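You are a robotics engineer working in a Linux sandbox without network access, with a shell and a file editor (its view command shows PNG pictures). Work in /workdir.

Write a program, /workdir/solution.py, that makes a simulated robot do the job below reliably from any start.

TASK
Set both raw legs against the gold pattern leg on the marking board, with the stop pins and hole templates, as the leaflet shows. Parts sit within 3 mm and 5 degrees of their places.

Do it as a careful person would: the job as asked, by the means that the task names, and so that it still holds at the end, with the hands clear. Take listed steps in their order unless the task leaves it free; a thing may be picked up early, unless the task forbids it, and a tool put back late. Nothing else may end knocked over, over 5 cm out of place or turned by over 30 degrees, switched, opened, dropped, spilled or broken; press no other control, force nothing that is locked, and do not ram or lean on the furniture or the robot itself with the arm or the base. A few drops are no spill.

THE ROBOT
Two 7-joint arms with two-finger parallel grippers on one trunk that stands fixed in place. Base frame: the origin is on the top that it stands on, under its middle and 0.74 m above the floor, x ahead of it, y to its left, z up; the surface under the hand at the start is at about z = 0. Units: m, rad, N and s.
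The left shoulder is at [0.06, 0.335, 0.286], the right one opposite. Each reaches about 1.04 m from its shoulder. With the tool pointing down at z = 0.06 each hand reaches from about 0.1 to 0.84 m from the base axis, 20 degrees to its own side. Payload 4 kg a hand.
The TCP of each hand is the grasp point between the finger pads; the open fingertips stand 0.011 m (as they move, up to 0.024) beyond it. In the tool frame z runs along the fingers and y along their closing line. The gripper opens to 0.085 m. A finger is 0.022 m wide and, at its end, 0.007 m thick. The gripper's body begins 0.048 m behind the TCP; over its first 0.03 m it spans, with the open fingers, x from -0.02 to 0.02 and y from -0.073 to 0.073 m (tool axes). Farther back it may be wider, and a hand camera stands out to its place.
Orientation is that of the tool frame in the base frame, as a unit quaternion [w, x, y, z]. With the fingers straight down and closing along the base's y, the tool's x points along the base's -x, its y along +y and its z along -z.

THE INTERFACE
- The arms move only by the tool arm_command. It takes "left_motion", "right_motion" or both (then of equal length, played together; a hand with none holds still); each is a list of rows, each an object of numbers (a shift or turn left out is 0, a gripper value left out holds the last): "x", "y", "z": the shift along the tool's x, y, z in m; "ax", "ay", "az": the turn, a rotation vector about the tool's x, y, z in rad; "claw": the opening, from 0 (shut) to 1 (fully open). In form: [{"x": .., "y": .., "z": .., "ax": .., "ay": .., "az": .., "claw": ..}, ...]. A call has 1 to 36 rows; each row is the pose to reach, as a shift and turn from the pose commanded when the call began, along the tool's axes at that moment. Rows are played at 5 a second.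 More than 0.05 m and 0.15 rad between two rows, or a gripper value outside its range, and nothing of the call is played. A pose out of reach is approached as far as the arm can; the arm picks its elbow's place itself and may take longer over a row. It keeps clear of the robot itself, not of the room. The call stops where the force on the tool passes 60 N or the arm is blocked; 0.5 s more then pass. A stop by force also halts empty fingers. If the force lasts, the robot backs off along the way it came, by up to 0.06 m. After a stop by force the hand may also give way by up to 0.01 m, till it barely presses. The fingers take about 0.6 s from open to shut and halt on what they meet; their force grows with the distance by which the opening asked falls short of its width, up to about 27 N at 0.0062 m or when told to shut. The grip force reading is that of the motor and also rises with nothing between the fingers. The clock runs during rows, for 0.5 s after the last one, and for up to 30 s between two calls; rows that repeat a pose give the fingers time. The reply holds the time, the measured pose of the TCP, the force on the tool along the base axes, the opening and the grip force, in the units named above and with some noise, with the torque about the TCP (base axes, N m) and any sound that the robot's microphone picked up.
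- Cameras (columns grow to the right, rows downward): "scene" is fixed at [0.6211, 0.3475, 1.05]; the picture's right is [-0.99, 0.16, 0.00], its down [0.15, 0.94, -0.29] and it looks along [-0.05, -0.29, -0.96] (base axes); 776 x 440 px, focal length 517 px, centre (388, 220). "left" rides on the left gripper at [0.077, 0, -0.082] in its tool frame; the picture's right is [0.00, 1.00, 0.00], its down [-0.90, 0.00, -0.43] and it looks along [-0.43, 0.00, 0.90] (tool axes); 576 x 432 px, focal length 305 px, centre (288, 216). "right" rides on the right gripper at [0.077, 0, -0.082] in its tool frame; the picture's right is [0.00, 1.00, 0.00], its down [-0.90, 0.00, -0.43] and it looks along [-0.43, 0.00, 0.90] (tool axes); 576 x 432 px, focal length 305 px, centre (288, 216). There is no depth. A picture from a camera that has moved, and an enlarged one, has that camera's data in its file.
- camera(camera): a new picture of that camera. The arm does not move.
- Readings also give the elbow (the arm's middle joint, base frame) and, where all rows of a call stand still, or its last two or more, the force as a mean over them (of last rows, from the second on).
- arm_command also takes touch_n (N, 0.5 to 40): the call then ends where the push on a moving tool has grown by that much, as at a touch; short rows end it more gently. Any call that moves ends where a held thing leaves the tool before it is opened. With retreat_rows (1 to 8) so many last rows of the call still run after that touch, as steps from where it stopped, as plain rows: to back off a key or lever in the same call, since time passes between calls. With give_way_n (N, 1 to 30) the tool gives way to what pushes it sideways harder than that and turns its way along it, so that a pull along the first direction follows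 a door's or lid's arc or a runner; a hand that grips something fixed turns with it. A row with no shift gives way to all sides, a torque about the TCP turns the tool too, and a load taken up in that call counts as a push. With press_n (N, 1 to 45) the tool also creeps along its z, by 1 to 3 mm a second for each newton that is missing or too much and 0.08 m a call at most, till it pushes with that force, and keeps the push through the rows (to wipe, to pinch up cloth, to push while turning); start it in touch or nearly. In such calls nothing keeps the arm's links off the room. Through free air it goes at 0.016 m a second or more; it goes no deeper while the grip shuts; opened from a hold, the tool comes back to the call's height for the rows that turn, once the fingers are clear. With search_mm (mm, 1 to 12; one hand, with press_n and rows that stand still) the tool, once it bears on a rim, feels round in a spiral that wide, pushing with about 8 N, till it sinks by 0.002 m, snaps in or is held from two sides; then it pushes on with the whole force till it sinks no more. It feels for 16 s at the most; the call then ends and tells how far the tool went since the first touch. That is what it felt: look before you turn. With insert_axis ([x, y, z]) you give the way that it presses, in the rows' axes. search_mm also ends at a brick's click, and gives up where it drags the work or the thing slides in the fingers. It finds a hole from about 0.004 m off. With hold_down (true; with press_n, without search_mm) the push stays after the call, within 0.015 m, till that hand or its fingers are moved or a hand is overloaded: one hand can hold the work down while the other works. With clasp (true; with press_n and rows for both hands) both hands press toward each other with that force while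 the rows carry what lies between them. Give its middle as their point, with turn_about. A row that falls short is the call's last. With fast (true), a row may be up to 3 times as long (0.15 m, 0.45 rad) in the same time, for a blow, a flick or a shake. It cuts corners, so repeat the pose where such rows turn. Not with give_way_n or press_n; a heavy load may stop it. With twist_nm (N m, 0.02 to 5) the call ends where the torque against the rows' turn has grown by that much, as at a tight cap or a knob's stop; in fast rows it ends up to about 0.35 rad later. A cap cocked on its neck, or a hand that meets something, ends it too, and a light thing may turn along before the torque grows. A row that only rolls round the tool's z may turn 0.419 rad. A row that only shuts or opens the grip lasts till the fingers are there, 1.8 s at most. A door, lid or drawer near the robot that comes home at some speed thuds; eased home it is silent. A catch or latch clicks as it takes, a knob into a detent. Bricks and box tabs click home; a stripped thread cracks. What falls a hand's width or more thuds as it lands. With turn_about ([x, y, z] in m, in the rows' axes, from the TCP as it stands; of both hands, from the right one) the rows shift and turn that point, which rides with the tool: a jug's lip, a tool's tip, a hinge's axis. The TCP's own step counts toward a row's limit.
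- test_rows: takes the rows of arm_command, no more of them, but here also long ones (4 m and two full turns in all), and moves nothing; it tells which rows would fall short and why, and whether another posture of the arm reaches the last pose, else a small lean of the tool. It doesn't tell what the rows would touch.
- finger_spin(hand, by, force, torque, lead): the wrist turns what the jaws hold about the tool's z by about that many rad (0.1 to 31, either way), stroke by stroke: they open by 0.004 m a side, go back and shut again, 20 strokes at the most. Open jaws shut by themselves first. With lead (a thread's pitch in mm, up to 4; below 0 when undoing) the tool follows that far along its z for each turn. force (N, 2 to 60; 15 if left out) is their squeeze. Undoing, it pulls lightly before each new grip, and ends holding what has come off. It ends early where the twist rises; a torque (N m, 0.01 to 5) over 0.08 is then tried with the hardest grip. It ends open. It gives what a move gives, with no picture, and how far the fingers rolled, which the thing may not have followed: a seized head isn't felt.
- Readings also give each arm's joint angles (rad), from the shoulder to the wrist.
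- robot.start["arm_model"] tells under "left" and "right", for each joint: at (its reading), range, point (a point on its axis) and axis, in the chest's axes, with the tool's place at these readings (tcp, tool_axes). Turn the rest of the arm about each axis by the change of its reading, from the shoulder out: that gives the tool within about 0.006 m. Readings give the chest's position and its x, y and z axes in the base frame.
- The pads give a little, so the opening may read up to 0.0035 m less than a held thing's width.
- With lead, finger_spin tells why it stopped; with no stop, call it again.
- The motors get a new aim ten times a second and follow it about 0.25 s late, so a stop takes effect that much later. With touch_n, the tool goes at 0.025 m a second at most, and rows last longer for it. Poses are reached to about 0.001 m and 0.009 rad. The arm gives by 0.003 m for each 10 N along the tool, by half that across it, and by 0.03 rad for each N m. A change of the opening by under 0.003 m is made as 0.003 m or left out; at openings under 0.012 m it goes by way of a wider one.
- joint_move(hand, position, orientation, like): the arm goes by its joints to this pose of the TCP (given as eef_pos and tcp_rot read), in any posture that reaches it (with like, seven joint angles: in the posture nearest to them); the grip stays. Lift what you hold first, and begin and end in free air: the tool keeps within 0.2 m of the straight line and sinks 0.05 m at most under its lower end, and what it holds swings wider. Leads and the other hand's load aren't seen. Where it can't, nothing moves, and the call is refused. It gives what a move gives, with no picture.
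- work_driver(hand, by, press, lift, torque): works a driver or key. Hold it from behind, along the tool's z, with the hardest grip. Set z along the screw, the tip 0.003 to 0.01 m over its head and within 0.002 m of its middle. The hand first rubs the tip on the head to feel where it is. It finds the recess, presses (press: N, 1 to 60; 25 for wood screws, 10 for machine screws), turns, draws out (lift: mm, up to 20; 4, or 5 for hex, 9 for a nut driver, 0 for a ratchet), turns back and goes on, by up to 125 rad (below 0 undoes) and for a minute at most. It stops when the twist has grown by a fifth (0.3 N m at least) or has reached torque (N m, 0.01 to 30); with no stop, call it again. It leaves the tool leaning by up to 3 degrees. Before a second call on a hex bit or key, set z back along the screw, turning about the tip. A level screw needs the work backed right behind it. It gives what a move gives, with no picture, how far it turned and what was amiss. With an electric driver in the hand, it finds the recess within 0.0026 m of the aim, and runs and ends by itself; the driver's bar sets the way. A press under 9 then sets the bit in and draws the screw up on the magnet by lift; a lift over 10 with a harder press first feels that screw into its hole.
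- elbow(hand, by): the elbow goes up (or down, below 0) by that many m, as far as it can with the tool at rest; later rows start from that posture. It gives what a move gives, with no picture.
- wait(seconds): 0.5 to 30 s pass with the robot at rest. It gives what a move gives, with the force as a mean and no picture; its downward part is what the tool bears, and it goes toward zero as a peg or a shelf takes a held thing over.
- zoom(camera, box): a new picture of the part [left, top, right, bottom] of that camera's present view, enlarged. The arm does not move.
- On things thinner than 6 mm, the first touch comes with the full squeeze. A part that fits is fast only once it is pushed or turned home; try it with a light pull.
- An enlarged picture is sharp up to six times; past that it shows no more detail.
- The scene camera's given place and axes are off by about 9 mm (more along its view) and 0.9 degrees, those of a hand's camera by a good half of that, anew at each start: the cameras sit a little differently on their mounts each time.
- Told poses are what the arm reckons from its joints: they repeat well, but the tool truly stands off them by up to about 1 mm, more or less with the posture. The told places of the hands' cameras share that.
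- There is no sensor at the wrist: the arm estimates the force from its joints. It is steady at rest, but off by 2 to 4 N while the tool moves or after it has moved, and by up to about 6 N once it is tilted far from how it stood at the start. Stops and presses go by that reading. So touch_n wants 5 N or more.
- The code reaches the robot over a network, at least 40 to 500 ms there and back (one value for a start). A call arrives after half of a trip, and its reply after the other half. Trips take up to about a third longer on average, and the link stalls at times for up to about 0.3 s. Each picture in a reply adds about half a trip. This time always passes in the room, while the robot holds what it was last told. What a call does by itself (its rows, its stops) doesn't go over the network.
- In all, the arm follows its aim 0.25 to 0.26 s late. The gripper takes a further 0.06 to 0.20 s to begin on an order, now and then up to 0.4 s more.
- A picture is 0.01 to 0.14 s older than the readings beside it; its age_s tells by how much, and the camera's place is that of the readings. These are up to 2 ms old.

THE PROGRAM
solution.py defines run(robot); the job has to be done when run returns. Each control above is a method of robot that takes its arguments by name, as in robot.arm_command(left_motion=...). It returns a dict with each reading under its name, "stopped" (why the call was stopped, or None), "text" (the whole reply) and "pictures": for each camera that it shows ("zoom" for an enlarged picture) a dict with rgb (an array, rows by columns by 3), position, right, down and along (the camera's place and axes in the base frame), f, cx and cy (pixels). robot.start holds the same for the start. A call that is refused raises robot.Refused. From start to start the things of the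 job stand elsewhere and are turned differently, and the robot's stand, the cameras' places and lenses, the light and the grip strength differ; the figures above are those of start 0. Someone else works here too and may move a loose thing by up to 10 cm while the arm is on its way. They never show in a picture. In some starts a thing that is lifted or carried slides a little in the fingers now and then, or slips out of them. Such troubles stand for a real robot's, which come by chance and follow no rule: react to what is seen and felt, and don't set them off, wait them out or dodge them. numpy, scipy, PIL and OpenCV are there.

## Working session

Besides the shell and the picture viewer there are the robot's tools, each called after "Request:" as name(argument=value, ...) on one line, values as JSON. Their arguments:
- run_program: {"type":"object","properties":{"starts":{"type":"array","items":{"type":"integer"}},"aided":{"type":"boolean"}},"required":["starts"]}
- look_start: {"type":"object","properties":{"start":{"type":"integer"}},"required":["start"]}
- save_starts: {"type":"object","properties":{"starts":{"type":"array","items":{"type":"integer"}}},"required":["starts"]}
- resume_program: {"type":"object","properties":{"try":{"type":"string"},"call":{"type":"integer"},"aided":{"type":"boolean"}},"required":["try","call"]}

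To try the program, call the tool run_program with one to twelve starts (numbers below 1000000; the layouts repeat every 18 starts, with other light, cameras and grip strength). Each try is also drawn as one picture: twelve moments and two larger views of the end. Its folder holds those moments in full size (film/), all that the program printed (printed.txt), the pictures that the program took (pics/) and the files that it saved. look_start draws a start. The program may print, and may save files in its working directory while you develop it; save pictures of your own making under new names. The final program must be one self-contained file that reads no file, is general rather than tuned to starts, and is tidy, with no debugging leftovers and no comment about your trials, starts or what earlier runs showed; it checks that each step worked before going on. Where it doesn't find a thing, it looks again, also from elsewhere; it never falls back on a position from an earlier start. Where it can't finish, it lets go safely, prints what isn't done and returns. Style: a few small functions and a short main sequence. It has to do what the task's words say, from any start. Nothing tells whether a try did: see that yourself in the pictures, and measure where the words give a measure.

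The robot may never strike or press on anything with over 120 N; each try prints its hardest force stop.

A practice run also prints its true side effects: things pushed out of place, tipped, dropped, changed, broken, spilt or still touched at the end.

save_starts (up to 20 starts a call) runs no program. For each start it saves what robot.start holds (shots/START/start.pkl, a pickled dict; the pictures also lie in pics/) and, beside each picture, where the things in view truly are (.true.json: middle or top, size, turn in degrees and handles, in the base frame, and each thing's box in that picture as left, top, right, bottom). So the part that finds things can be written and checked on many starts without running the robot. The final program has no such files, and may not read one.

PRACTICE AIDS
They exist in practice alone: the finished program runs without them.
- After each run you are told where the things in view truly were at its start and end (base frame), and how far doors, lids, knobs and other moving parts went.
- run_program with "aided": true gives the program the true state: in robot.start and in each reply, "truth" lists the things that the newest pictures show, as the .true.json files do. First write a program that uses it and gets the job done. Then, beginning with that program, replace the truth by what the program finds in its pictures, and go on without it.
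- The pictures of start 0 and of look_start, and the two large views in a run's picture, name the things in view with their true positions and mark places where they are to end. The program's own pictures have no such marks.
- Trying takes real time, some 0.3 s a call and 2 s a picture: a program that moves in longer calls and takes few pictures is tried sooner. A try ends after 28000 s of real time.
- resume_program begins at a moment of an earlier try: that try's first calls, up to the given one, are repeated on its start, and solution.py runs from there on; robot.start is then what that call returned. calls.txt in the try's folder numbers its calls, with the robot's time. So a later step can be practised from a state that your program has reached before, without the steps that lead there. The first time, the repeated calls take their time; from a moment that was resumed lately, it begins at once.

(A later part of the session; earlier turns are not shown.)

View /workdir/v/a.png

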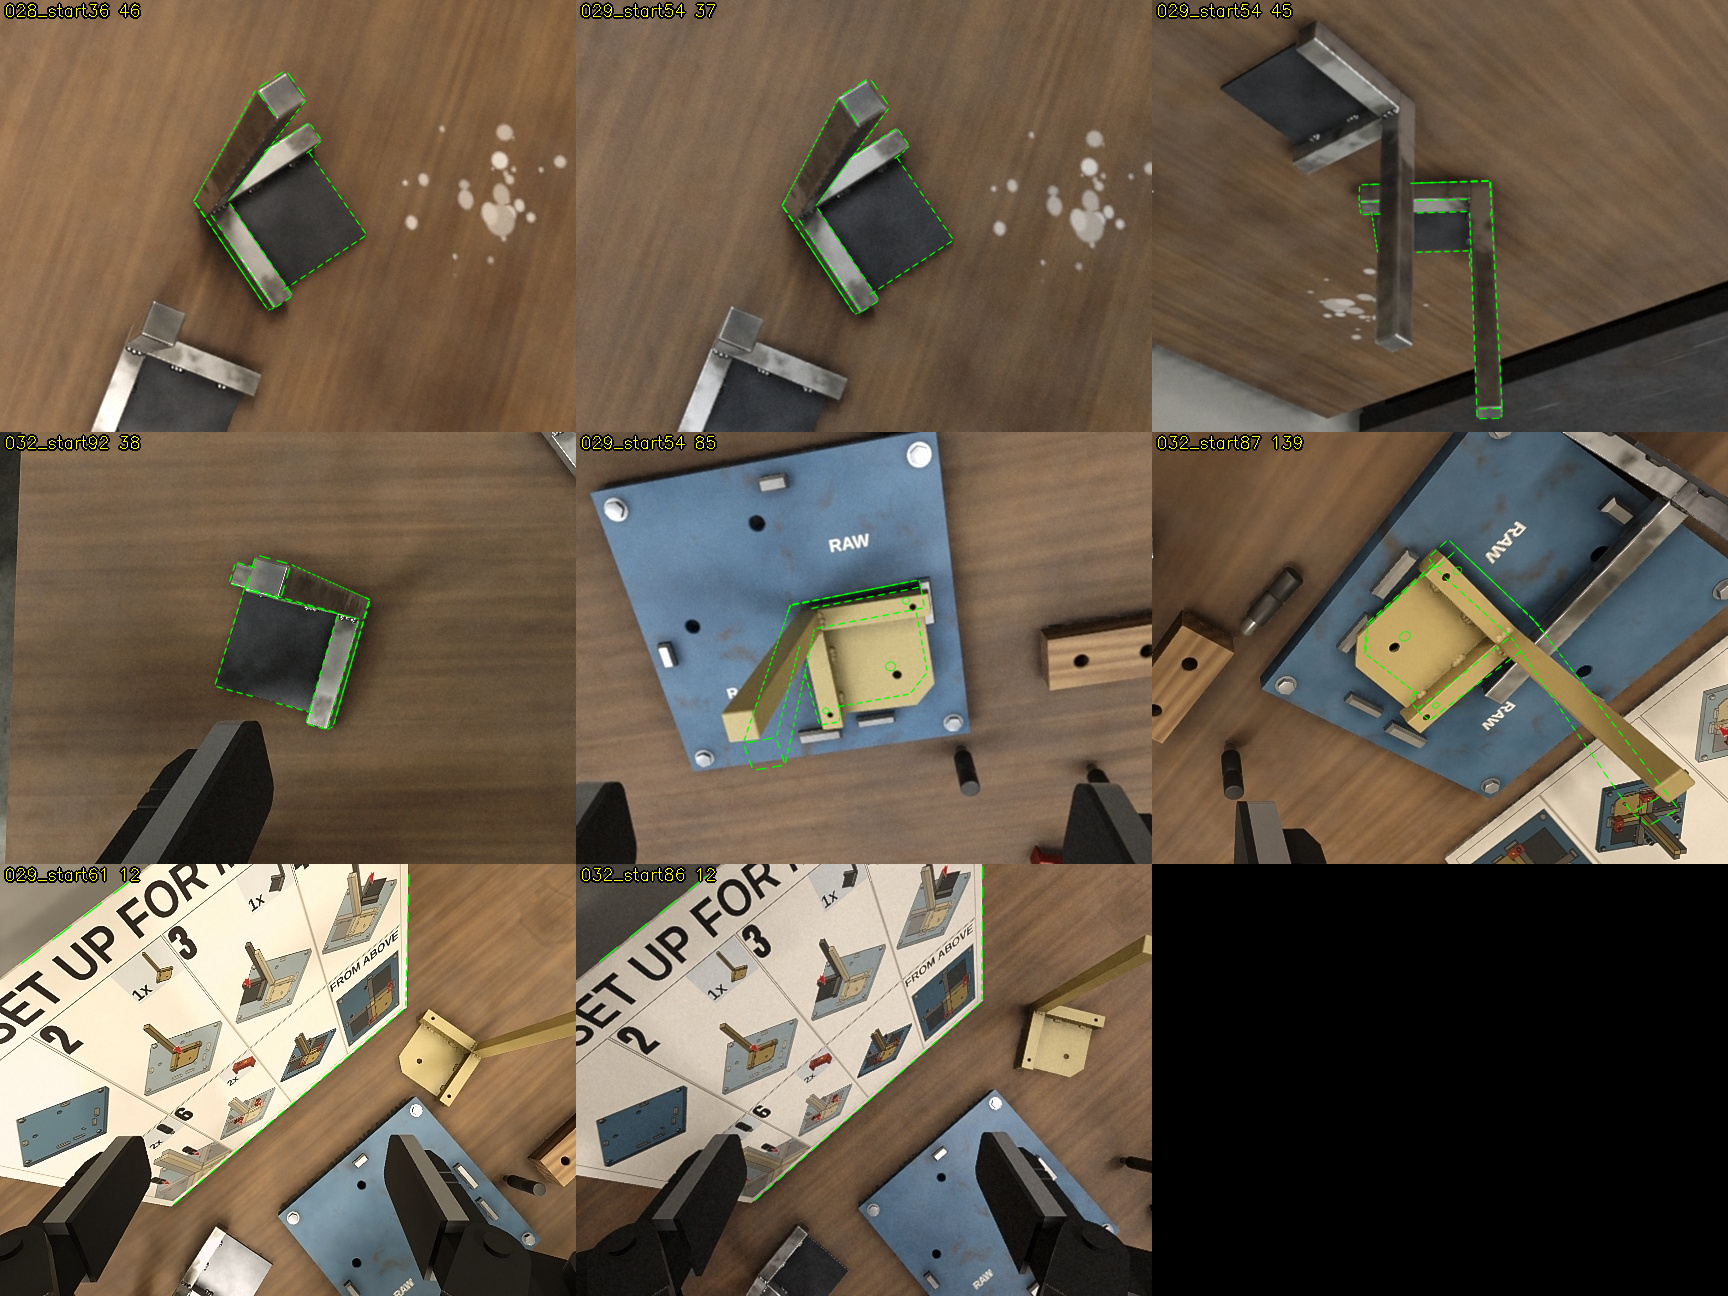

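```bash
cd /workdir && cp -r src src_ok032 && ./build.sh && cp lib.py final_032.py && wc -l src/*.py && cat src/10_geometry.py src/20_things.py
```

```text
  149 src/10_geometry.py
  167 src/20_things.py
  306 src/30_planning.py
  280 src/40_vision.py
   87 src/50_arm.py
  246 src/60_bench.py
  215 src/70_job.py
 1450 total
"""Set the pattern leg, two raw legs, two stop pins and two hole templates on the marking board.

Every thing is known by its shape and is found by fitting that shape to edges in the pictures.
Poses are 4 x 4 matrices in the base frame. Shapes are given in mm, all else in m and rad.
"""
from contextlib import suppress
from dataclasses import dataclass, replace
from functools import cache
from itertools import islice, pairwise, product

import cv2
import numpy as np
from numpy.linalg import inv, norm
from scipy.optimize import least_squares
from scipy.spatial import ConvexHull
from scipy.spatial.transform import Rotation

MM = 0.001


class Trouble(Exception):
    """A step did not work as planned."""


# ---------------------------------------------------------------- geometry

def pose(position=(0, 0, 0), turn=(0, 0, 0)):
    matrix = np.eye(4)
    matrix[:3, :3] = Rotation.from_rotvec(turn).as_matrix()
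    matrix[:3, 3] = position
    return matrix


def spin(x=0.0, y=0.0, z=0.0):
    """A turn by degrees about x, then y, then z."""
    return pose(turn=Rotation.from_euler("xyz", [x, y, z], degrees=True).as_rotvec())


def shifted(poses, shift):
    poses = np.array(poses)
    poses[..., :3, 3] += shift
    return poses


def raised(poses, height):
    return shifted(poses, (0, 0, height))


def apply(poses, points):
    return np.atleast_2d(points) @ poses[..., :3, :3].swapaxes(-1, -2) + poses[..., None, :3, 3]


def turn_of(matrix):
    return Rotation.from_matrix(matrix[..., :3, :3]).as_rotvec()


def difference(a, b):
    """Distance and angle between two poses."""
    return norm(a[:3, 3] - b[:3, 3]), norm(turn_of(inv(a) @ b))


def between(a, b, step, turn_step):
    """Evenly spaced poses on the straight way from a to b, without a."""
    distance, angle = difference(a, b)
    count = int(max(1, np.ceil(distance / step), np.ceil(angle / turn_step)))
    share = np.arange(1, count + 1)[:, None] / count
    poses = shifted(np.tile(a, (count, 1, 1)), share * (b[:3, 3] - a[:3, 3]))
    poses[:, :3, :3] = a[:3, :3] @ Rotation.from_rotvec(share * turn_of(inv(a) @ b)).as_matrix()
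    return poses


def unit(vectors):
    return vectors / np.maximum(norm(vectors, axis=-1, keepdims=True), 1e-12)


def box(x, y, z):
    return np.array(list(product(x, y, z)), float)


def circle(x, y, z, radius, corners=24):
    angle = np.arange(corners) * 2 * np.pi / corners
    return np.c_[x + radius * np.cos(angle), y + radius * np.sin(angle), np.full(corners, z)]


def lathe(x, y, *profile):
    return np.vstack([circle(x, y, z, radius) for z, radius in profile])


class Shape:
    """Convex pieces and flat round marks, with their edges cut into short bits."""

    def __init__(self, pieces, marks=(), bit=8):
        self.pieces = [piece * MM for piece in pieces]
        self.corners = np.vstack(self.pieces)
        self.middle = (self.corners.min(0) + self.corners.max(0)) / 2
        self.radius = norm(self.corners - self.middle, axis=1).max()
        hulls = [ConvexHull(piece) for piece in self.pieces]
        cores = np.array([piece.mean(0) for piece in self.pieces])
        self.balance = np.average(cores, 0, [hull.volume for hull in hulls])
        self.planes = [np.unique(hull.equations.round(7), axis=0) for hull in hulls]
        edges = [(*edge, k) for k, hull in enumerate(hulls) for edge in self.edges_of(hull)]
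        for ring in (circle(*mark) * MM for mark in marks):
            edges += [(a, b, (0, 0, 1), (0, 0, 1), -1) for a, b in zip(ring, np.roll(ring, 1, 0))]
        bits = []
        for a, b, left, right, k in edges:
            count = int(np.ceil(norm(b - a) / (bit * MM)))
            half = (b - a) / count / 2
            bits += [(a + (b - a) * (i + 0.5) / count, half, left, right, (k, k, k)) for i in range(count)]
        bits = np.array(bits)
        at, left, right = bits[:, 0], bits[:, 2] * 0.3 * MM, bits[:, 3] * 0.3 * MM
        flush = (self.distance(at + left - right) < 0) | (self.distance(at - left + right) < 0)
        flush &= self.distance(at + left + right) > 0
        self.at, self.half, self.left, self.right, owner = bits[~flush].swapaxes(0, 1)
        self.owner = owner[:, 0].astype(int)    # the piece of each bit, or -1 for a mark
        bend = (self.left * self.right).sum(1)
        self.sharp = (bend < 0.8) | (bend > 0.99999)
        self.inner = self.at + 0.4 * (cores[self.owner] - self.at) * (self.owner >= 0)[:, None]
        points = np.vstack([self.corners, self.at, self.inner])
        self.skin = points[np.unique((points / (1.5 * bit * MM)).round(), axis=0, return_index=True)[1]]

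    @staticmethod
    def edges_of(hull):
        for i, (triangle, neighbours) in enumerate(zip(hull.simplices, hull.neighbors)):
            for k, j in enumerate(neighbours):
                left, right = hull.equations[[i, j], :3]
                if i < j and left @ right < 0.9999:
                    yield *hull.points[np.delete(triangle, k)], left, right

    def distance(self, points):
        """How far the points are outside the shape; never overstated."""
        return np.min([(p[:, :3] @ points.T + p[:, 3:]).max(0) for p in self.planes], axis=0)

    def hides(self, points, eye):
        """Whether the shape lies between each point and the eye."""
        hidden = np.zeros(len(points), bool)
        for planes in self.planes:
            height = points @ planes[:, :3].T + planes[:, 3] + MM
            slope = (eye - points) @ planes[:, :3].T + 1e-12
            enter = np.where(slope < 0, -height / slope, 0).max(1)
            leave = np.where(slope > 0, -height / slope, 1).min(1)
            hidden |= enter.clip(0, 1) < leave.clip(0, 1)
        return hidden

    def outline(self, eye):
        """The edge bits that show from the eye, which is given in the shape's frame."""
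        sight = unit(eye - self.at)
        facing = np.sort([(self.left * sight).sum(1), (self.right * sight).sum(1)], axis=0)
        shown = np.flatnonzero((facing[0] < 0) & (facing[1] > 0) | self.sharp & (facing[0] > 0.2))
        return shown[~self.hides(self.at[shown], eye)]


# ---------------------------------------------------------------- the things of the job

SURE = 0.45                         # how well a thing has to show in a picture to count as seen


@dataclass(eq=False)
class Kind:
    name: str
    shape: Shape
    colour: str = ""
    rests: tuple = (np.eye(4),)     # the ways in which it can lie on the table
    turns: int = 1                  # how often it looks the same in a turn about its own z
    grips: tuple = ()
    sink: float = 0.0               # how deep it goes into its seat
    lean: float = 90.0              # how far the tool may lean when it is seated, in degrees
    weight: float = 0.0             # in N, where it matters
    sure: float = SURE              # how well it has to show in a close picture to be believed
    ends: tuple = ()                # pairs of a light and a dark point, by which its ends are told apart


@dataclass(eq=False)
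class Thing:
    kind: Kind
    pose: np.ndarray

    @property
    def middle(self):
        return apply(self.pose, self.kind.shape.middle)[0]

    @property
    def skin(self):
        return apply(self.pose, self.kind.shape.skin)

    def moved(self, motion):
        return Thing(self.kind, motion @ self.pose)

    def off(self, place):
        """How far its points are from where that pose has them. Heights count less, as they are harder to see."""
        return norm((self.skin - Thing(self.kind, place).skin) * (1, 1, 0.35), axis=1).mean()


@dataclass(eq=False)
class Grip:
    pose: np.ndarray                # of the tool, in the thing's frame
    width: float
    cost: float


def fingertip(gap):
    """How far the fingertips stand beyond the TCP."""
    return np.interp(gap, [0.016, 0.042, 0.060, 0.085], [0.0242, 0.022, 0.0189, 0.0108])


def place(x, y, z, *turn):
    return pose(np.array([x, y, z]) * MM) @ spin(*turn)


def grips(frame, width, yaws, tilts, depth, sides=(0,), cost=0.0):
    """Grips from the frame's z side, with its origin on the pads: by depth from the tips, by side from the middle."""
    return [Grip(frame @ spin(180, tilt, yaw) @ place(side, 0, depth - fingertip(width * MM) / MM),
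                 width * MM, cost + abs(side) / 20) for yaw, tilt, side in product(yaws, tilts, sides)]


def low_grips(frame, yaws, cost):
    """Grips across a 16 mm rod along the frame's z that leave the fingers clear of what the rod lies on."""
    return [grip for tilt in np.radians([30, 45, 60, 75, 90]) for grip in grips(
        frame, 16, yaws, np.degrees([tilt, -tilt]), (6.4 - 11 * np.cos(tilt)) / np.sin(tilt), cost=cost)]


def lying(shape, *turns):
    return [raised(turn, -apply(turn, shape.corners)[:, 2].min()) for turn in turns]


def leg(name, colour, sure, cut, holes):
    """A post on two bars and a plate, whose free corner may be cut off. It stands on the plate."""
    bar, length, edge = (-47.8, -32.2), (-47.8, 47.8), 41.75
    plate = [(-47.8, -47.8), (edge, -47.8), (edge, edge - cut), (edge - cut, edge), (-47.8, edge)]
    shape = Shape([box(bar, bar, (0, 177.8)), box(length, bar, (0, 15.8)), box(bar, length, (0, 15.8)),
                   np.array([(x, y, z) for x, y in plate for z in (0, 3)])], holes)
    yaws = range(0, 360, 90)
    holds = (grips(place(-40, -40, 160), 16, yaws, [0], 14, sides=(0, -6, 6))
             + grips(place(-40, -40, 160), 16, yaws, (-15, 15), 14, sides=(0, -10, 10))
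             + grips(place(-40, -40, 145), 16, yaws, (-30, 30, -45, 45, -60, 60, -75, 75), 19))
    for height in (60, 85, 110):
        holds += low_grips(place(-40, -40, height), yaws, 7)
    for bar_end in (place(-40, 30, 8, -90), place(30, -40, 8, -90, 0, -90)):
        holds += grips(bar_end, 16, (0, 180), range(-60, 61, 20), 14, cost=7)
    rests = lying(shape, spin(), spin(x=90), spin(y=-90))
    return Kind(name, shape, colour, rests, grips=holds, sink=9 * MM, lean=20, weight=8, sure=sure)


def pin():
    """A tall head on a short shank."""
    shape = Shape([lathe(0, 0, (14, 8), (54.5, 8), (56, 6.5)), lathe(0, 0, (0, 3.5), (2, 5), (14, 5))], bit=5)
    holds = grips(place(0, 0, 47), 16, [0], (0, -15, 15, -30, 30, -45, 45), 10)
    for height, cost in [(44, 1), (54, 4), (30, 3), (20, 4), (12, 5)]:
        holds += low_grips(place(0, 0, height), [0], cost)
    for depth, cost in [(5, 3), (2, 5)]:
        holds += grips(place(0, 0, 28, 90), 56, (0, 180), [0], depth, (0, -6, 6, -10, 10), cost)
    rests, shank_and_head = lying(shape, spin(), spin(y=90)), ((0, 0, 7), (0, 0, 49))
    return Kind("stop pin", shape, "dark", rests, turns=24, grips=holds, sink=14 * MM, ends=[shank_and_head])


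def template():
    """A saddle that sits astride a bar of the pattern leg, with a peg for the bar's hole."""
    feet = [box((-9, 9), (17 * side, 20.9 * side), (0, 10)) for side in (-1, 1)]
    shape = Shape([box((-9, 9), (-20.9, 20.9), (10, 22)), *feet, lathe(0, 8.2, (3, 1), (5, 2), (10, 2))],
                  [(0, 8.2, 22, 3.7), (0, -8.2, 22, 6.1), (0, -8.2, 22, 4.1)], bit=4)
    upright, around = range(-45, 46, 15), range(-180, 180, 15)
    holds = (grips(place(0, 0, 16), 42, (0, 180), upright, 7)
             + grips(place(0, 0, 17), 18, (90, 270), upright, 5, cost=0.5)
             + grips(place(0, 0, 16), 18, (90, 270), around, 3, cost=2))
    for depth, cost in [(-1, 2), (-5, 4)]:
        holds += grips(place(0, 0, 11), 42, (0, 180), around, depth, cost=cost)
    rests = lying(shape, spin(), spin(y=90), spin(y=-90), spin(x=180), spin(x=90), spin(x=-90))
    dot_and_bush, peg_and_hole = ((0, 8, 22), (0, -8, 22)), ((0, 8, 4), (0, -8, 10))
    return Kind("hole template", shape, "red", rests, grips=holds, sink=10 * MM, sure=0.68,
                ends=[dot_and_bush, peg_and_hole])


def board():
    """A slab with fixed stops, a dowel for the pattern leg and two holes for the stop pins."""
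    tops = [((-93.3, -88.8), (-58.4, -30.4)), ((-100.9, -94.8), (-12.5, 19.5)), ((102.1, 108.2), (-14.5, 1.5))]
    stops = [np.vstack([box(x, y, [24.1]), box(np.add(x, (-2, 2)), np.add(y, (-2, 2)), (16, 22.1))])
             for top in tops for x, y in (top, top[::-1])]
    dowel = lathe(-59.4, -59.4, (16, 3.25), (23, 3.25), (26, 1.5))
    holes = [(12.05, 80.2, 15.2, 5.5), (80.2, 12.05, 15.2, 5.5)]
    washers = [(x, y, 17.4, 8) for x, y in product((-106.1, 106.1), repeat=2)]
    slab = box((-119.4, 119.4), (-119.4, 119.4), (0, 16))
    return Kind("marking board", Shape([slab, dowel, *stops], holes + washers), "blue")


def leaflet():
    """The room that the leaflet and its prop take up."""
    sheet = np.array([(x, y, z) for x, z in [(-96.5, 0), (96.5, 0), (53.5, 265)] for y in (-210, 210)], float)
    return Kind("leaflet", Shape([sheet], bit=20), "pale")


GOLD = leg("gold pattern leg", "gold", SURE, 16.3, [(15, 15, 3, 3.75), (36, -40, 16, 2.5), (-40, 36, 16, 2.5)])
RAW = leg("raw leg", "grey", 0.55, 0, [])
PIN, TEMPLATE, BOARD, LEAFLET = pin(), template(), board(), leaflet()
BLOCK = Kind("pin block", Shape([box((-50, 50), (-22, 22), (0, 22))], [(-25, 0, 22, 5.5), (25, 0, 22, 5.5)], 5),
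             "wood", turns=2)
WALL = Kind("wall", Shape([box((0, 500), (-1500, 1500), (0, 1500))], bit=1000))
STAND = Kind("robot's stand", Shape([
    lathe(0, 0, (0, 50), (85, 50)), box((-105, 72), (-27, 27), (85, 112)),
    np.vstack([circle(0, 0, 110, 22), circle(-215, 0, 1000, 22)]),
    *[lathe(60, y, (0, 57), (335, 57)) for y in (-330, 330)]], bit=1000))


@dataclass(eq=False)
class Step:
    name: str
    kind: Kind
    place: np.ndarray               # in the board's frame, whose x points to the leaflet
    bias: tuple = (0, 0, 0)         # mm off the place, away from other parts and toward the chamfers


STEPS = [Step("gold pattern leg", GOLD, place(-44.4, -44.4, 16, 0, 0, 180)),
         Step("left raw leg", RAW, place(-44.4, 51.6, 16, 0, 0, 90), (-0.6, 0.6, 0)),
         Step("far raw leg", RAW, place(51.6, -44.4, 16, 0, 0, -90), (0.6, -0.6, 0)),
         Step("left stop pin", PIN, place(12.05, 80.2, 2), (0.6, 0, 0)),
         Step("far stop pin", PIN, place(80.2, 12.05, 2), (0, 0.6, 0)),
         Step("near hole template", TEMPLATE, place(-80.4, 3.6, 22, 0, 0, 180)),
         Step("right hole template", TEMPLATE, place(3.6, -80.4, 22, 0, 0, 90))]
```

```bash
cd /workdir && cat src/40_vision.py
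```

```text
# ---------------------------------------------------------------- seeing

TONES = np.float32([[1 / 3, 1, 0], [1 / 3, -1, 1], [1 / 3, 0, -1]])


def smoothed(rgb):
    return cv2.GaussianBlur(rgb.astype(np.float32), (0, 0), 0.8) + 10


def tones(rgb):
    """Brightness, redness and yellowness, as logarithms so that shadows keep their colour."""
    return np.log(smoothed(rgb)) @ TONES


def wood_tone(rgb):
    pixels = tones(rgb)[::3, ::3].reshape(-1, 3)
    return np.median(pixels[(pixels[:, 1] > 0.08) & (pixels[:, 2] > 0.1)], axis=0)


def sample(image, pixels):
    flat = pixels.reshape(len(pixels), -1, 2).astype(np.float32)
    return cv2.remap(image, flat, None, cv2.INTER_LINEAR).reshape(pixels.shape[:-1] + image.shape[2:])


class View:
    """A picture from a hand camera, with what is known to be in the way of things in it."""

    def __init__(self, picture, mount, wood, hand):
        axes = np.transpose([picture["right"], picture["down"], picture["along"]])
        self.told = pose(picture["position"], turn_of(axes))
        self.pose = self.told @ mount
        self.focal, self.centre = picture["f"], np.array([picture["cx"], picture["cy"]]) - 0.5
        self.size = np.array(picture["rgb"].shape[1::-1])
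        self.shades, self.image = smoothed(picture["rgb"]), tones(picture["rgb"]) - np.float32(wood)
        self.image[..., 0] -= np.median(self.image[..., 0])
        self.hand = hand

    @property
    def eye(self):
        return self.pose[:3, 3]

    def pixels(self, points):
        seen = (points - self.eye) @ self.pose[:3, :3]
        return seen[..., :2] / np.maximum(seen[..., 2:], 0.01) * self.focal + self.centre

    def scale(self, point):
        """Pixels to a metre at that point."""
        return self.focal / norm(point - self.eye)

    def shows(self, points, things):
        """Whether each point is in the picture and hidden by neither the hand nor the things."""
        pixels = self.pixels(points)
        shown = ((pixels > 3) & (pixels < self.size - 4)).all(1)
        for thing in [self.hand] + things:
            back = inv(thing.pose)
            shown[shown] = ~thing.kind.shape.hides(apply(back, points[shown]), apply(back, self.eye)[0])
        return shown

    def outline(self, thing, things):
        """The edge bits of the thing that this picture should show."""
        bits = thing.kind.shape.outline(apply(inv(thing.pose), self.eye)[0])
        return bits[self.shows(apply(thing.pose, thing.kind.shape.at[bits]), things)]

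    def colour(self, name):
        """How well each pixel has that colour, from 0 to 1."""
        light, red, yellow = cv2.split(self.image)
        margins = {
            "blue": lambda: [(-red - 0.28) / 0.08, (-yellow - 0.25) / 0.08],
            "gold": lambda: [(yellow - red - 0.1) / 0.05, (-red - 0.01) / 0.05],
            "red": lambda: [(red - 0.8 * yellow - 0.12) / 0.12, (red + 0.04) / 0.12],
            "grey": lambda: [(-red - yellow - 0.17) / 0.1, (-yellow - 0.04) / 0.05, (red + 0.36) / 0.05],
            "dark": lambda: [(-light / 4 - red - yellow - 0.2) / 0.12, (red + 0.36) / 0.06, (0.25 - light) / 0.3],
            "pale": lambda: [(light - 0.1) / 0.2, (-red - 0.06) / 0.05, (red + 0.36) / 0.05],
            "wood": lambda: [(light - 0.06) / 0.15, (0.09 - abs(red)) / 0.04]}
        return np.min(margins[name](), axis=0).clip(0, 1)


EDGE_WEIGHTS = np.float32([1, 2, 2])
# How far a thing may be from where it is thought to be: three shifts and three turns.
RESTING = (0.01, 0.01, 1e-5, 1e-5, 1e-5, 0.2)
UNSURE = (0.01, 0.01, 0.008, 0.01, 0.01, 0.2)
FALLEN = (0.008, 0.008, 0.002, 0.12, 0.12, 0.2)
ASKEW = (0.003, 0.003, 0.003, 0.05, 0.05, 0.05)
BOLTED = (0.003, 0.003, 0.002, 0.004, 0.004, 0.005)
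HELD = (0.004, 0.002, 0.004, 0.015, 0.06, 0.03)
MOUNTED = (0.004, 0.004, 0.007, 0.01, 0.01, 0.01)
SCATTER = np.vstack([np.zeros(6), RANDOM.normal(size=(23, 6))])


def edge_profiles(view, ends, reach):
    """For bits between two pixel ends: their middles, normals, and the edge strength along each normal."""
    middle, along = ends.mean(0), ends[1] - ends[0]
    normal = unit(along[:, ::-1] * (-1, 1))
    offsets = np.arange(-reach - 1, reach + 2)
    line = middle[:, None] + np.linspace(-0.45, 0.45, 5)[:, None] * along[:, None]
    values = sample(view.shades, line[:, :, None] + offsets[:, None] * normal[:, None, None]).mean(1)
    values = values / (values.mean(1, keepdims=True) + 1) @ TONES
    return middle, normal, norm((values[:, 2:] - values[:, :-2]) * EDGE_WEIGHTS, axis=2)


def match_edges(view, thing, bits, within):
    """The likeliest edge for each bit within about that distance: its pixel, normal and weight."""
    shape, sigma = thing.kind.shape, max(within * view.scale(thing.middle), 1.2)
    ends = view.pixels(apply(thing.pose, shape.at[bits] + shape.half[bits] * [[[-1]], [[1]]]))
    reach = int(2.5 * sigma) + 1
    middle, normal, strength = edge_profiles(view, ends, reach)
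    before, here, after = strength[:, :-2], strength[:, 1:-1], strength[:, 2:]
    offsets = np.arange(1 - reach, reach) + 0.5 * (after - before) / np.maximum(2 * here - before - after, 1e-6)
    merit = ((here >= before) & (here > after)) * here**2 / (here**2 + 0.12**2) * np.exp(-0.5 * (offsets / sigma)**2)
    best = np.arange(len(bits)), (merit * here**0.3).argmax(1)
    length = np.minimum(norm(ends[1] - ends[0], axis=1) / view.scale(thing.middle) / (4 * MM), 1)
    return middle + normal * offsets[best][:, None].clip(-reach, reach), normal, merit[best], length


def fit(scene, spread, things, first, guess=0.0):
    """Fit the numbers x, each about 0 +- spread, so that the (view, thing) pairs of scene(x) match the pictures."""
    x, spread = np.zeros(len(spread)) + guess, np.asarray(spread)
    bits = [view.outline(thing, things) for view, thing in scene(x)]
    for within in np.geomspace(first, 0.3 * MM, 8) if any(map(len, bits)) else ():
        edges = [match_edges(*pair, shown, within) if len(shown) else None for pair, shown in zip(scene(x), bits)]

        def misses(x):
            return np.concatenate([
                ((view.pixels(apply(thing.pose, thing.kind.shape.at[shown])) - edge[0]) * edge[1]).sum(1)
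                / max(0.5 * within * view.scale(thing.middle), 0.7)
                for (view, thing), shown, edge in zip(scene(x), bits, edges) if edge])

        miss, trust = misses(x), np.concatenate([edge[2] * edge[3] for edge in edges if edge])
        slopes = np.transpose([misses(x + step) - miss for step in np.diag(spread) / 100]) * 100
        step = np.zeros(len(x))
        for _ in range(5):
            weighted = slopes.T * trust / (1 + (miss + slopes @ step)**2) / 4
            step = -np.linalg.solve(weighted @ slopes + np.eye(len(x)), weighted @ miss + x / spread)
        x = x + step * spread
    return x


def offset(views, group, things, spread, first, frame):
    """The motion that brings the group of things to where the pictures show it, spread along the frame's axes."""
    def motion(x):
        return frame @ pose(x[:3], x[3:]) @ inv(frame)

    def scene(x):
        shift = motion(x)
        return [(view, thing.moved(shift)) for view in views for thing in group]

    return motion(fit(scene, spread, things, first))


def refine(views, thing, things, spread, first=2 * MM):
    return thing.moved(offset(views, [thing], things, spread, first, pose(thing.middle)))


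def lower_parts(*things):
    points = np.vstack([thing.skin for thing in things])
    return points[points[:, 2] < points[:, 2].min() + 0.09]


def right_way_round(view, thing):
    """From -1 to 1: whether the thing's light end shows lighter than its dark end, on the side that faces the eye."""
    if not thing.kind.ends:
        return 0.0
    ends = np.array(thing.kind.ends[0 if apply(inv(thing.pose), view.eye)[0, 2] > 0.06 else -1]) * MM
    light, dark = sample(view.image, view.pixels(apply(thing.pose, ends)))[:, 0]
    return np.clip(light - dark, -1, 1)


def quality(view, thing, things, share=0.15):
    """How well the thing shows where it is thought to be, from 0 to 1, if that share of its outline is in sight."""
    shape, bits = thing.kind.shape, view.outline(thing, things)
    if len(bits) < max(share * len(shape.outline(apply(inv(thing.pose), view.eye)[0])), 10):
        return 0.0
    _, _, merit, length = match_edges(view, thing, bits, 0.5 * MM)
    owner = shape.owner[bits]
    pieces = [owner == k for k in range(len(shape.pieces)) if (owner == k).mean() > 0.12]
    if not pieces:
        return 0.0
    weakest = min(np.average(merit[piece], weights=length[piece]) for piece in pieces)
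    faces = apply(thing.pose, shape.inner[bits[owner >= 0]])
    colour = sample(view.colour(thing.kind.colour), view.pixels(faces)).mean()
    return np.average(merit, weights=length) * min(1.0, colour / 0.4) * min(1.0, 0.4 + 2 * weakest)


def best_fit(views, thing, things, spread, frame, share=0.15):
    """Of fits from many guesses around the thing's pose, the one that suits the last view best; and how well."""
    marks = {}
    for change in SCATTER * spread:
        guess = thing.moved(frame @ pose(change[:3], change[3:]) @ inv(frame))
        found = guess.moved(offset(views, [guess], things, spread, 4 * MM, frame))
        marks[found] = quality(views[-1], found, things, share)
    found = max(marks, key=lambda found: marks[found] - 12 * norm(found.skin - thing.skin, axis=1).mean())
    return found, marks[found]


def edge_maps(view, step):
    """Edge strength for eight directions, spread out by the step in pixels."""
    image = cv2.GaussianBlur(view.image * EDGE_WEIGHTS, (0, 0), max(step / 4, 0.3))
    dx, dy = (cv2.Sobel(image, -1, k, 1 - k) * max(step / 4, 1) / 4 for k in (1, 0))
    strength = (dx * dx + dy * dy).sum(2)
    angle = np.arctan2(2 * (dx * dy).sum(2), (dx * dx - dy * dy).sum(2))
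    strength = strength / (strength + 0.15**2)
    wide = np.ones((int(step) | 1,) * 2)
    maps = np.array([cv2.GaussianBlur(cv2.dilate(strength * np.exp(4 * np.cos(angle - k * np.pi / 4) - 4), wide),
                                      (0, 0), step / 3) for k in range(8)])
    return maps - 0.5 * np.array([cv2.blur(one, (int(8 * step),) * 2) for one in maps])


def search(view, kind, rests, spot, reach, things):
    """Poses near the spot, in any of those rests and yaws, that suit the picture best."""
    shape = kind.shape
    step = max(shape.radius / 25, reach / 12)
    grid = box(*[np.arange(-reach, reach + MM / 10, step)] * 2, [0])
    edges, colour = edge_maps(view, max(step * view.scale(spot), 1)), view.colour(kind.colour)
    found = []
    for rest in rests:
        yaws = 360 / (kind.turns if rest[2, 2] > 0.9 else 1)
        for yaw in np.arange(0, yaws, np.degrees(2 * step / shape.radius)):
            at = spin(z=yaw) @ rest
            at = shifted(at, (spot - apply(at, shape.balance)[0]) * (1, 1, 0))
            bits = view.outline(Thing(kind, at), things)
            if len(bits) < 12:
                continue
            length = norm(shape.half[bits], axis=1).cumsum()
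            bits = bits[np.searchsorted(length, np.linspace(0, length[-1], 90))]
            points = apply(at, shape.at[bits])
            along = view.pixels(apply(at, shape.at[bits] + shape.half[bits])) - view.pixels(points)
            way = (np.arctan2(along[:, 1], along[:, 0]) * 8 / np.pi + 4).round().astype(int) % 8
            u, v = view.pixels(points + grid[:, None]).round().clip(0, view.size - 1).astype(int).transpose(2, 0, 1)
            inner = sample(colour, view.pixels(apply(at, shape.inner[bits[::2]]) + grid[:, None]))
            score = edges[way, v, u].mean(1) + 0.3 * inner.mean(1)
            found.append((score.max(), Thing(kind, shifted(at, grid[score.argmax()]))))
    best = [thing for _, thing in sorted(found, key=lambda pair: -pair[0])[:5]]
    turned = [thing.moved(pose(thing.middle) @ spin(z=180) @ pose(-thing.middle)) for thing in best[:3]]
    return best + turned + [Thing(kind, thing.pose @ spin(z=180)) for thing in best[:3] if kind is TEMPLATE], step


def rough_fit(scene, spread, things):
    """Like fit, but by a search for each thing in its picture, which finds it from farther off."""
    def pixels_found(view, known):
        candidates, step = search(view, known.kind, known.kind.rests, known.middle, 0.04, things)
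        found = max((refine([view], thing, things, UNSURE, step) for thing in candidates), default=known,
                    key=lambda thing: quality(view, thing, things) - difference(thing.pose, known.pose)[1])
        return view.pixels(found.skin)

    def misses(shares):
        expected = np.array([view.pixels(thing.skin) for view, thing in scene(shares * spread)])
        return np.r_[(expected - seen).ravel() / 10, shares]

    seen = np.array([pixels_found(*pair) for pair in scene(np.zeros(len(spread)))])
    return least_squares(misses, np.zeros(len(spread))).x * spread


def fit_mount(views, mount, board, things):
    """How the camera sits on its hand and where the board is, from pictures of the board."""
    def scene(x):
        for view in views:
            view.pose = view.told @ mount @ pose(x[:3], x[3:6])
        return [(view, Thing(BOARD, board.pose @ pose((x[6], x[7], 0), (0, 0, x[8])))) for view in views]

    spread = (*MOUNTED, 0.01, 0.01, 0.02)
    guess = rough_fit(scene, spread, things) if np.allclose(mount, np.eye(4)) else 0.0
    x = fit(scene, spread, things, 6 * MM, guess)
    return mount @ pose(x[:3], x[3:6]), scene(x)[0][1].pose


def spots(view, kind, centre, things, floor):
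    """Places around the centre, just over the floor, with a patch of the kind's colour and size."""
    cell = max(kind.shape.radius / 12, 3 * MM)
    axis = np.arange(-0.45, 0.45, cell)
    points = box(axis, axis, [min(kind.shape.middle[2], 0.015)]) + centre * (1, 1, 0)
    points[:, 2] += floor(points)
    colour = sample(view.colour(kind.colour), view.pixels(points).reshape(len(axis), -1, 2)).ravel()
    colour[colour > 0] *= view.shows(points[colour > 0], things)
    size = np.ptp(kind.shape.corners, axis=0)[:2].mean() / cell
    near, far = (cv2.GaussianBlur(colour.reshape(len(axis), -1), (0, 0), size * k) for k in (0.35, 1.0))
    score = near - 0.8 * far
    peaks = np.flatnonzero((score == cv2.dilate(score, np.ones((int(size) | 1,) * 2))) & (score > 0.1))
    return points[peaks[np.argsort(-score.ravel()[peaks])]]
```

```bash
cd /workdir && cat src/60_bench.py
```

```text
# ---------------------------------------------------------------- finding things

LOOKOUTS = [(0.2, 0), (0, -0.3), (0, 0.3), (-0.15, -0.2), (0.05, -0.45), (-0.1, 0.2), (0.1, 0.4), (-0.1, 0)]


def any_side():
    return RANDOM.uniform(0, 2 * np.pi)


class Bench:
    """The two arms and what is known of the things around them."""

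    def __init__(self, robot):
        self.arms = [Arm(robot, "left"), Arm(robot, "right")]
        self.wanted = {LEAFLET: 1, GOLD: 1, RAW: 2, BLOCK: 1, TEMPLATE: 2, PIN: 2}
        self.things = [Thing(STAND, np.eye(4))]
        self.board = None
        self.seated = {}            # the part of each step that is done
        self.thorough = False       # whether things may lie askew or on each other

    def besides(self, thing):
        return [other for other in self.things if other is not thing]

    def loose(self):
        return [thing for thing in self.things if thing.kind in self.wanted and thing not in self.seated.values()]

    def to_do(self):
        return [step for step in STEPS if step not in self.seated]

    def missing(self, kind):
        return self.wanted[kind] > sum(thing.kind is kind for thing in self.things)

    def other(self, arm):
        return self.arms[arm is self.arms[0]]

    def travel(self, arm, *goals):
        """Move the hand, with what it holds, clear of everything to the first goal that it can get to."""
        other = self.other(arm)
        things = self.things + [body_of(other.shoulder, other.tool)]
        free = np.array(goals)[np.isfinite(effort(arm.shoulder, np.array(goals), arm.gap, things, arm.load))]
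        for goal in free[:8]:
            way, _ = find_way(arm.shoulder, arm.tool, goal, arm.gap, things, arm.load)
            if way is not None:
                break
        else:
            raise Trouble("there is no free way")
        if not arm.follow(way) or difference(arm.tool, goal)[0] > 0.01:
            raise Trouble("the arm did not get there")

    def park(self, arm):
        if not arm.parked:
            self.travel(arm, *parking_poses(arm.shoulder, self.things))
            arm.parked = True

    def look_at(self, point, arms=None, side=None, height=0.43):
        """Bring a camera to that height over the point, if wished from that side; return its arm."""
        turns = np.array([spin(180, tilt, yaw) for tilt, yaw in product(range(-30, 61, 15), range(0, 360, 20))])
        cameras = turns @ CAMERA
        sights = cameras[:, :3, 2]
        lengths = height / -np.minimum(sights[:, 2], -0.1)
        tools = shifted(turns, point - lengths[:, None] * sights - cameras[:, :3, 3])
        wish = unit(np.r_[(0, 0) if side is None else -0.6 * np.array([np.cos(side), np.sin(side)]), -1])
        costs = {arm: effort(arm.shoulder, tools, 0.085, self.things) + 3 * norm(sights - wish, axis=1)
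                 + norm(tools[:, :3, 3] - arm.shoulder, axis=1) + 0.15 * norm(turn_of(inv(arm.tool) @ tools), axis=1)
                 + 0.3 * arm.parked for arm in arms or self.arms}
        arm = min(costs, key=lambda arm: costs[arm].min())
        if self.board:
            self.park(self.other(arm))
        self.travel(arm, *tools[np.argsort(costs[arm])[:40:2]])
        return arm

    def has_room(self, view, thing):
        """Whether the thing is neither inside a known one nor just the picture of one of its kind over again."""
        others = [other for other in self.things
                  if (thing.kind, other.kind) != (PIN, BLOCK) and other.kind not in (WALL, LEAFLET)]
        behind = view.eye + 1.5 * (apply(thing.pose, thing.kind.shape.inner) - view.eye)
        own = view.shows(behind, [other for other in others if other.kind is thing.kind]).sum()
        return own > 0.4 * view.shows(behind, []).sum() and all(
            norm(thing.middle - other.middle) > 0.012
            and other.kind.shape.distance(apply(inv(other.pose), thing.skin)).min() > -4 * MM for other in others)

    def settled(self, view, thing):
        """The thing, fitted with any tilt and moved along the line of sight till it lies on something."""
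        for first in (6 * MM, 3 * MM, 2 * MM):
            shifts = np.arange(-0.05, 0.02, MM)[:, None] * unit(thing.middle - view.eye)
            touching = clearance((thing.skin + shifts[:, None]) @ np.eye(3, 4), self.things) < 0
            thing = refine([view], thing.moved(pose(shifts[touching.argmax()])), self.things, FALLEN, first)
        return thing

    def identify(self, arm, view, kind, spot, rests):
        """The thing of that kind near the spot, or None."""
        reach = 0.012 + kind.shape.radius / 3
        close = arm.close_up(view, spot[None], kind.shape.radius + reach)
        floor = self.floor_under(spot[None])[0] * (rests is kind.rests)
        candidates, step = search(close, kind, raised(rests, floor), spot, reach, self.things)
        fitted = [refine([close], thing, self.things, RESTING if self.board else UNSURE, step) for thing in candidates]
        fallen = [self.settled(close, thing) for thing in fitted if self.thorough]
        marks = {thing: quality(close, thing, self.things, 0.5) - 0.1 * (thing in fallen) for thing in fitted + fallen}
        return max((thing for thing in marks if marks[thing] > kind.sure and self.has_room(close, thing)), default=None,
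                   key=lambda thing: marks[thing] + 0.15 * right_way_round(close, thing))

    def locate(self, views, thing):
        """Measure anew where a loose thing is; tell whether it shows there."""
        at_rest = any(np.allclose(thing.pose[2], rest[2], atol=5e-4) for rest in thing.kind.rests)
        found = refine(views, thing, self.things, RESTING if at_rest else ASKEW, 3 * MM)
        seen = max(quality(view, found, self.besides(thing)) for view in views) > SURE
        if seen:
            thing.pose = found.pose
        return seen

    def place_of(self, step):
        return Thing(step.kind, self.board.pose @ step.place)

    def drift(self, views, part, without=None):
        """How the board with its seated parts shows moved in these pictures, near the part."""
        group = [self.board] + [thing for thing in self.seated.values() if thing is not without]
        return offset(views, group, self.besides(without) + [part], BOLTED, 3 * MM, pose(part.middle))

    def sight_seat(self, arm, view, step):
        """The part that a close look shows at or near the step's place, or None, and whether it sits well."""
        part, known = self.place_of(step), self.seated.get(step)
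        views = [view, arm.close_up(view, lower_parts(part), 0.012)]
        drift = self.drift(views, part, known)
        found, mark = best_fit(views, part.moved(drift), self.besides(known), ASKEW, pose(part.middle), 0.4)
        if mark < step.kind.sure or step.kind is TEMPLATE and right_way_round(views[-1], found) < 0:
            return None, False
        found = found.moved(inv(drift))
        return found, found.off(part.pose) < 3 * MM

    def seat(self, step):
        self.seated[step] = self.place_of(step)
        self.things.append(self.seated[step])
        for arm in self.arms:
            arm.tried.clear()

    def floor_under(self, points):
        """The height of the board under the points that are over it, and zero for the others."""
        if not self.board:
            return np.zeros(len(points))
        return 0.016 * (abs(apply(inv(self.board.pose), points)[:, :2]).max(1) < 0.12)

    def could_be_at(self, kind, spot):
        x, y, _ = apply(inv(self.board.pose), spot)[0]
        free = self.thorough or clearance(np.r_[spot[:2], 0.012, 0][None], self.things) > 6 * MM
        return free and (0.15 < x < 0.45 if kind is LEAFLET else -0.4 < x < 0.33) and abs(y) < 0.62

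    def forget_moved(self, arm, view):
        """Measure the loose things that are in sight anew, and forget those that are no longer there."""
        for thing in self.loose():
            if (view.shows(thing.skin, self.besides(thing)).mean() > 0.8 and not self.locate([view], thing)
                    and not self.locate([arm.close_up(view, thing.skin, 0.012)], thing)):
                self.things.remove(thing)

    def search_seats(self, arm, view):
        """Look for missing parts in and on the empty seats."""
        for step in self.to_do():
            if self.missing(step.kind) and quality(view, self.place_of(step), self.things) > 0.2:
                part, sits = self.sight_seat(arm, view, step)
                if sits:
                    self.seat(step)
                elif part and self.has_room(view, part):
                    self.things.append(part)

    def search_bench(self, arm, view, centre):
        """Look for missing things around the centre, and for pins in the pin block."""
        for kind in filter(self.missing, self.wanted):
            places = [(spot, kind.rests) for spot in spots(view, kind, centre, self.things, self.floor_under)
                      if self.could_be_at(kind, spot)]
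            if kind is PIN:
                places = [(hole, [pose((0, 0, 0.008))]) for block in self.things if block.kind is BLOCK
                          for hole in apply(block.pose, [(-0.025, 0, 0.03), (0.025, 0, 0.03)])] + places
            for spot, rests in places[:8]:
                in_full_view = view.shows(circle(*spot, 0.04, 6), []).all() and view.shows(spot[None], self.things)[0]
                if self.missing(kind) and in_full_view:
                    self.things += filter(None, [self.identify(arm, view, kind, spot, rests)])

    def detect(self, arm, centre):
        """Bring what is known of the things around the centre up to date with the arm's camera."""
        view = arm.picture()
        self.forget_moved(arm, view)
        self.search_seats(arm, view)
        self.search_bench(arm, view, centre)

    def survey(self, first, side=None):
        """Look at the first point, and then over the bench from ever other sides till every thing is found."""
        centres = [first * (1, 1, 0)] * (3 if self.thorough else 1)
        for turn, centre in enumerate([*centres, *apply(self.board.pose, np.array(2 * LOOKOUTS) @ np.eye(2, 3))]):
            self.thorough |= turn > len(LOOKOUTS)
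            with suppress(Trouble):
                self.detect(self.look_at(centre, side=side), centre)
            if not any(map(self.missing, self.wanted)):
                break
            side = any_side() if self.thorough or turn > 2 else None
        self.wanted.update({kind: 0 for kind in (LEAFLET, BLOCK) if self.missing(kind)})
        self.thorough = True

    def find_anew(self, arm, part):
        """Raise the hand clear of where the part was let go, and see where it and all others are now."""
        self.things.append(part)
        with suppress(Trouble):
            self.look_at(part.middle * (1, 1, 0), [arm])
        self.things.remove(part)
        self.inspect()
        self.survey(part.middle, any_side())

    def inspect(self):
        """Look at the seated parts, from all sides if need be, and forget those that never show in their seats."""
        doubtful = list(self.seated)
        for side in (None, *any_side() + np.pi * np.array([0, 1, 0.5, 1.5])):
            if doubtful:
                with suppress(Trouble):
                    arm = self.look_at(self.board.middle, side=side)
                    view = arm.picture()
                    doubtful = [step for step in doubtful if not self.sight_seat(arm, view, step)[1]]
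        for step in doubtful:
            self.things.remove(self.seated.pop(step))

    def find_board(self):
        """Raise both hands and look for the board, by which all other things are sought."""
        for arm in self.arms:
            arm.slide(raised(arm.tool, max(0.37 - arm.tool[2, 3], 0)), 0.025)
            arm.swing(pose(arm.tool[:3, 3]) @ spin(x=180))
        arm = self.arms[0]
        for x, y in [(0.38, 0.0), (0.45, 0.1), (0.3, 0.2), (0.35, -0.1)]:
            view = self.look_at(np.array([x, y, 0]), [arm], side=np.pi / 2).picture()
            for spot in spots(view, BOARD, np.array([0.4, 0, 0]), self.things, self.floor_under)[:2]:
                self.board = self.identify(arm, view, BOARD, spot, BOARD.rests)
                if self.board:
                    self.board.pose = pose(self.board.pose[:3, 3] * (1, 1, 0), turn_of(self.board.pose) * (0, 0, 1))
                    shoulders = apply(inv(self.board.pose), [arm.shoulder for arm in self.arms])
                    wall = self.board.pose @ pose((max(0.42, shoulders[:, 0].max() + 0.105), 0, 0))
                    self.things += [self.board, Thing(WALL, wall)]
                    for one, other in (self.arms, self.arms[::-1]):
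                        one.neighbour = body_of(other.shoulder, parking_poses(other.shoulder, self.things)[0])
                    return
        raise Trouble("the marking board is not to be seen")

    def calibrate(self, arm, height):
        """Learn from more pictures of the board, taken from two sides, how the camera sits on the hand."""
        toward = np.arctan2(*(arm.shoulder - self.board.middle)[1::-1])
        for side in (-1.4, 1.4):
            self.look_at(self.board.middle, [arm], toward + side, height)
            arm.board_views.append(arm.close_up(arm.picture(), self.board.skin, 0.02))
        arm.mount, self.board.pose = fit_mount(arm.board_views, arm.mount, self.board, self.besides(self.board))
```

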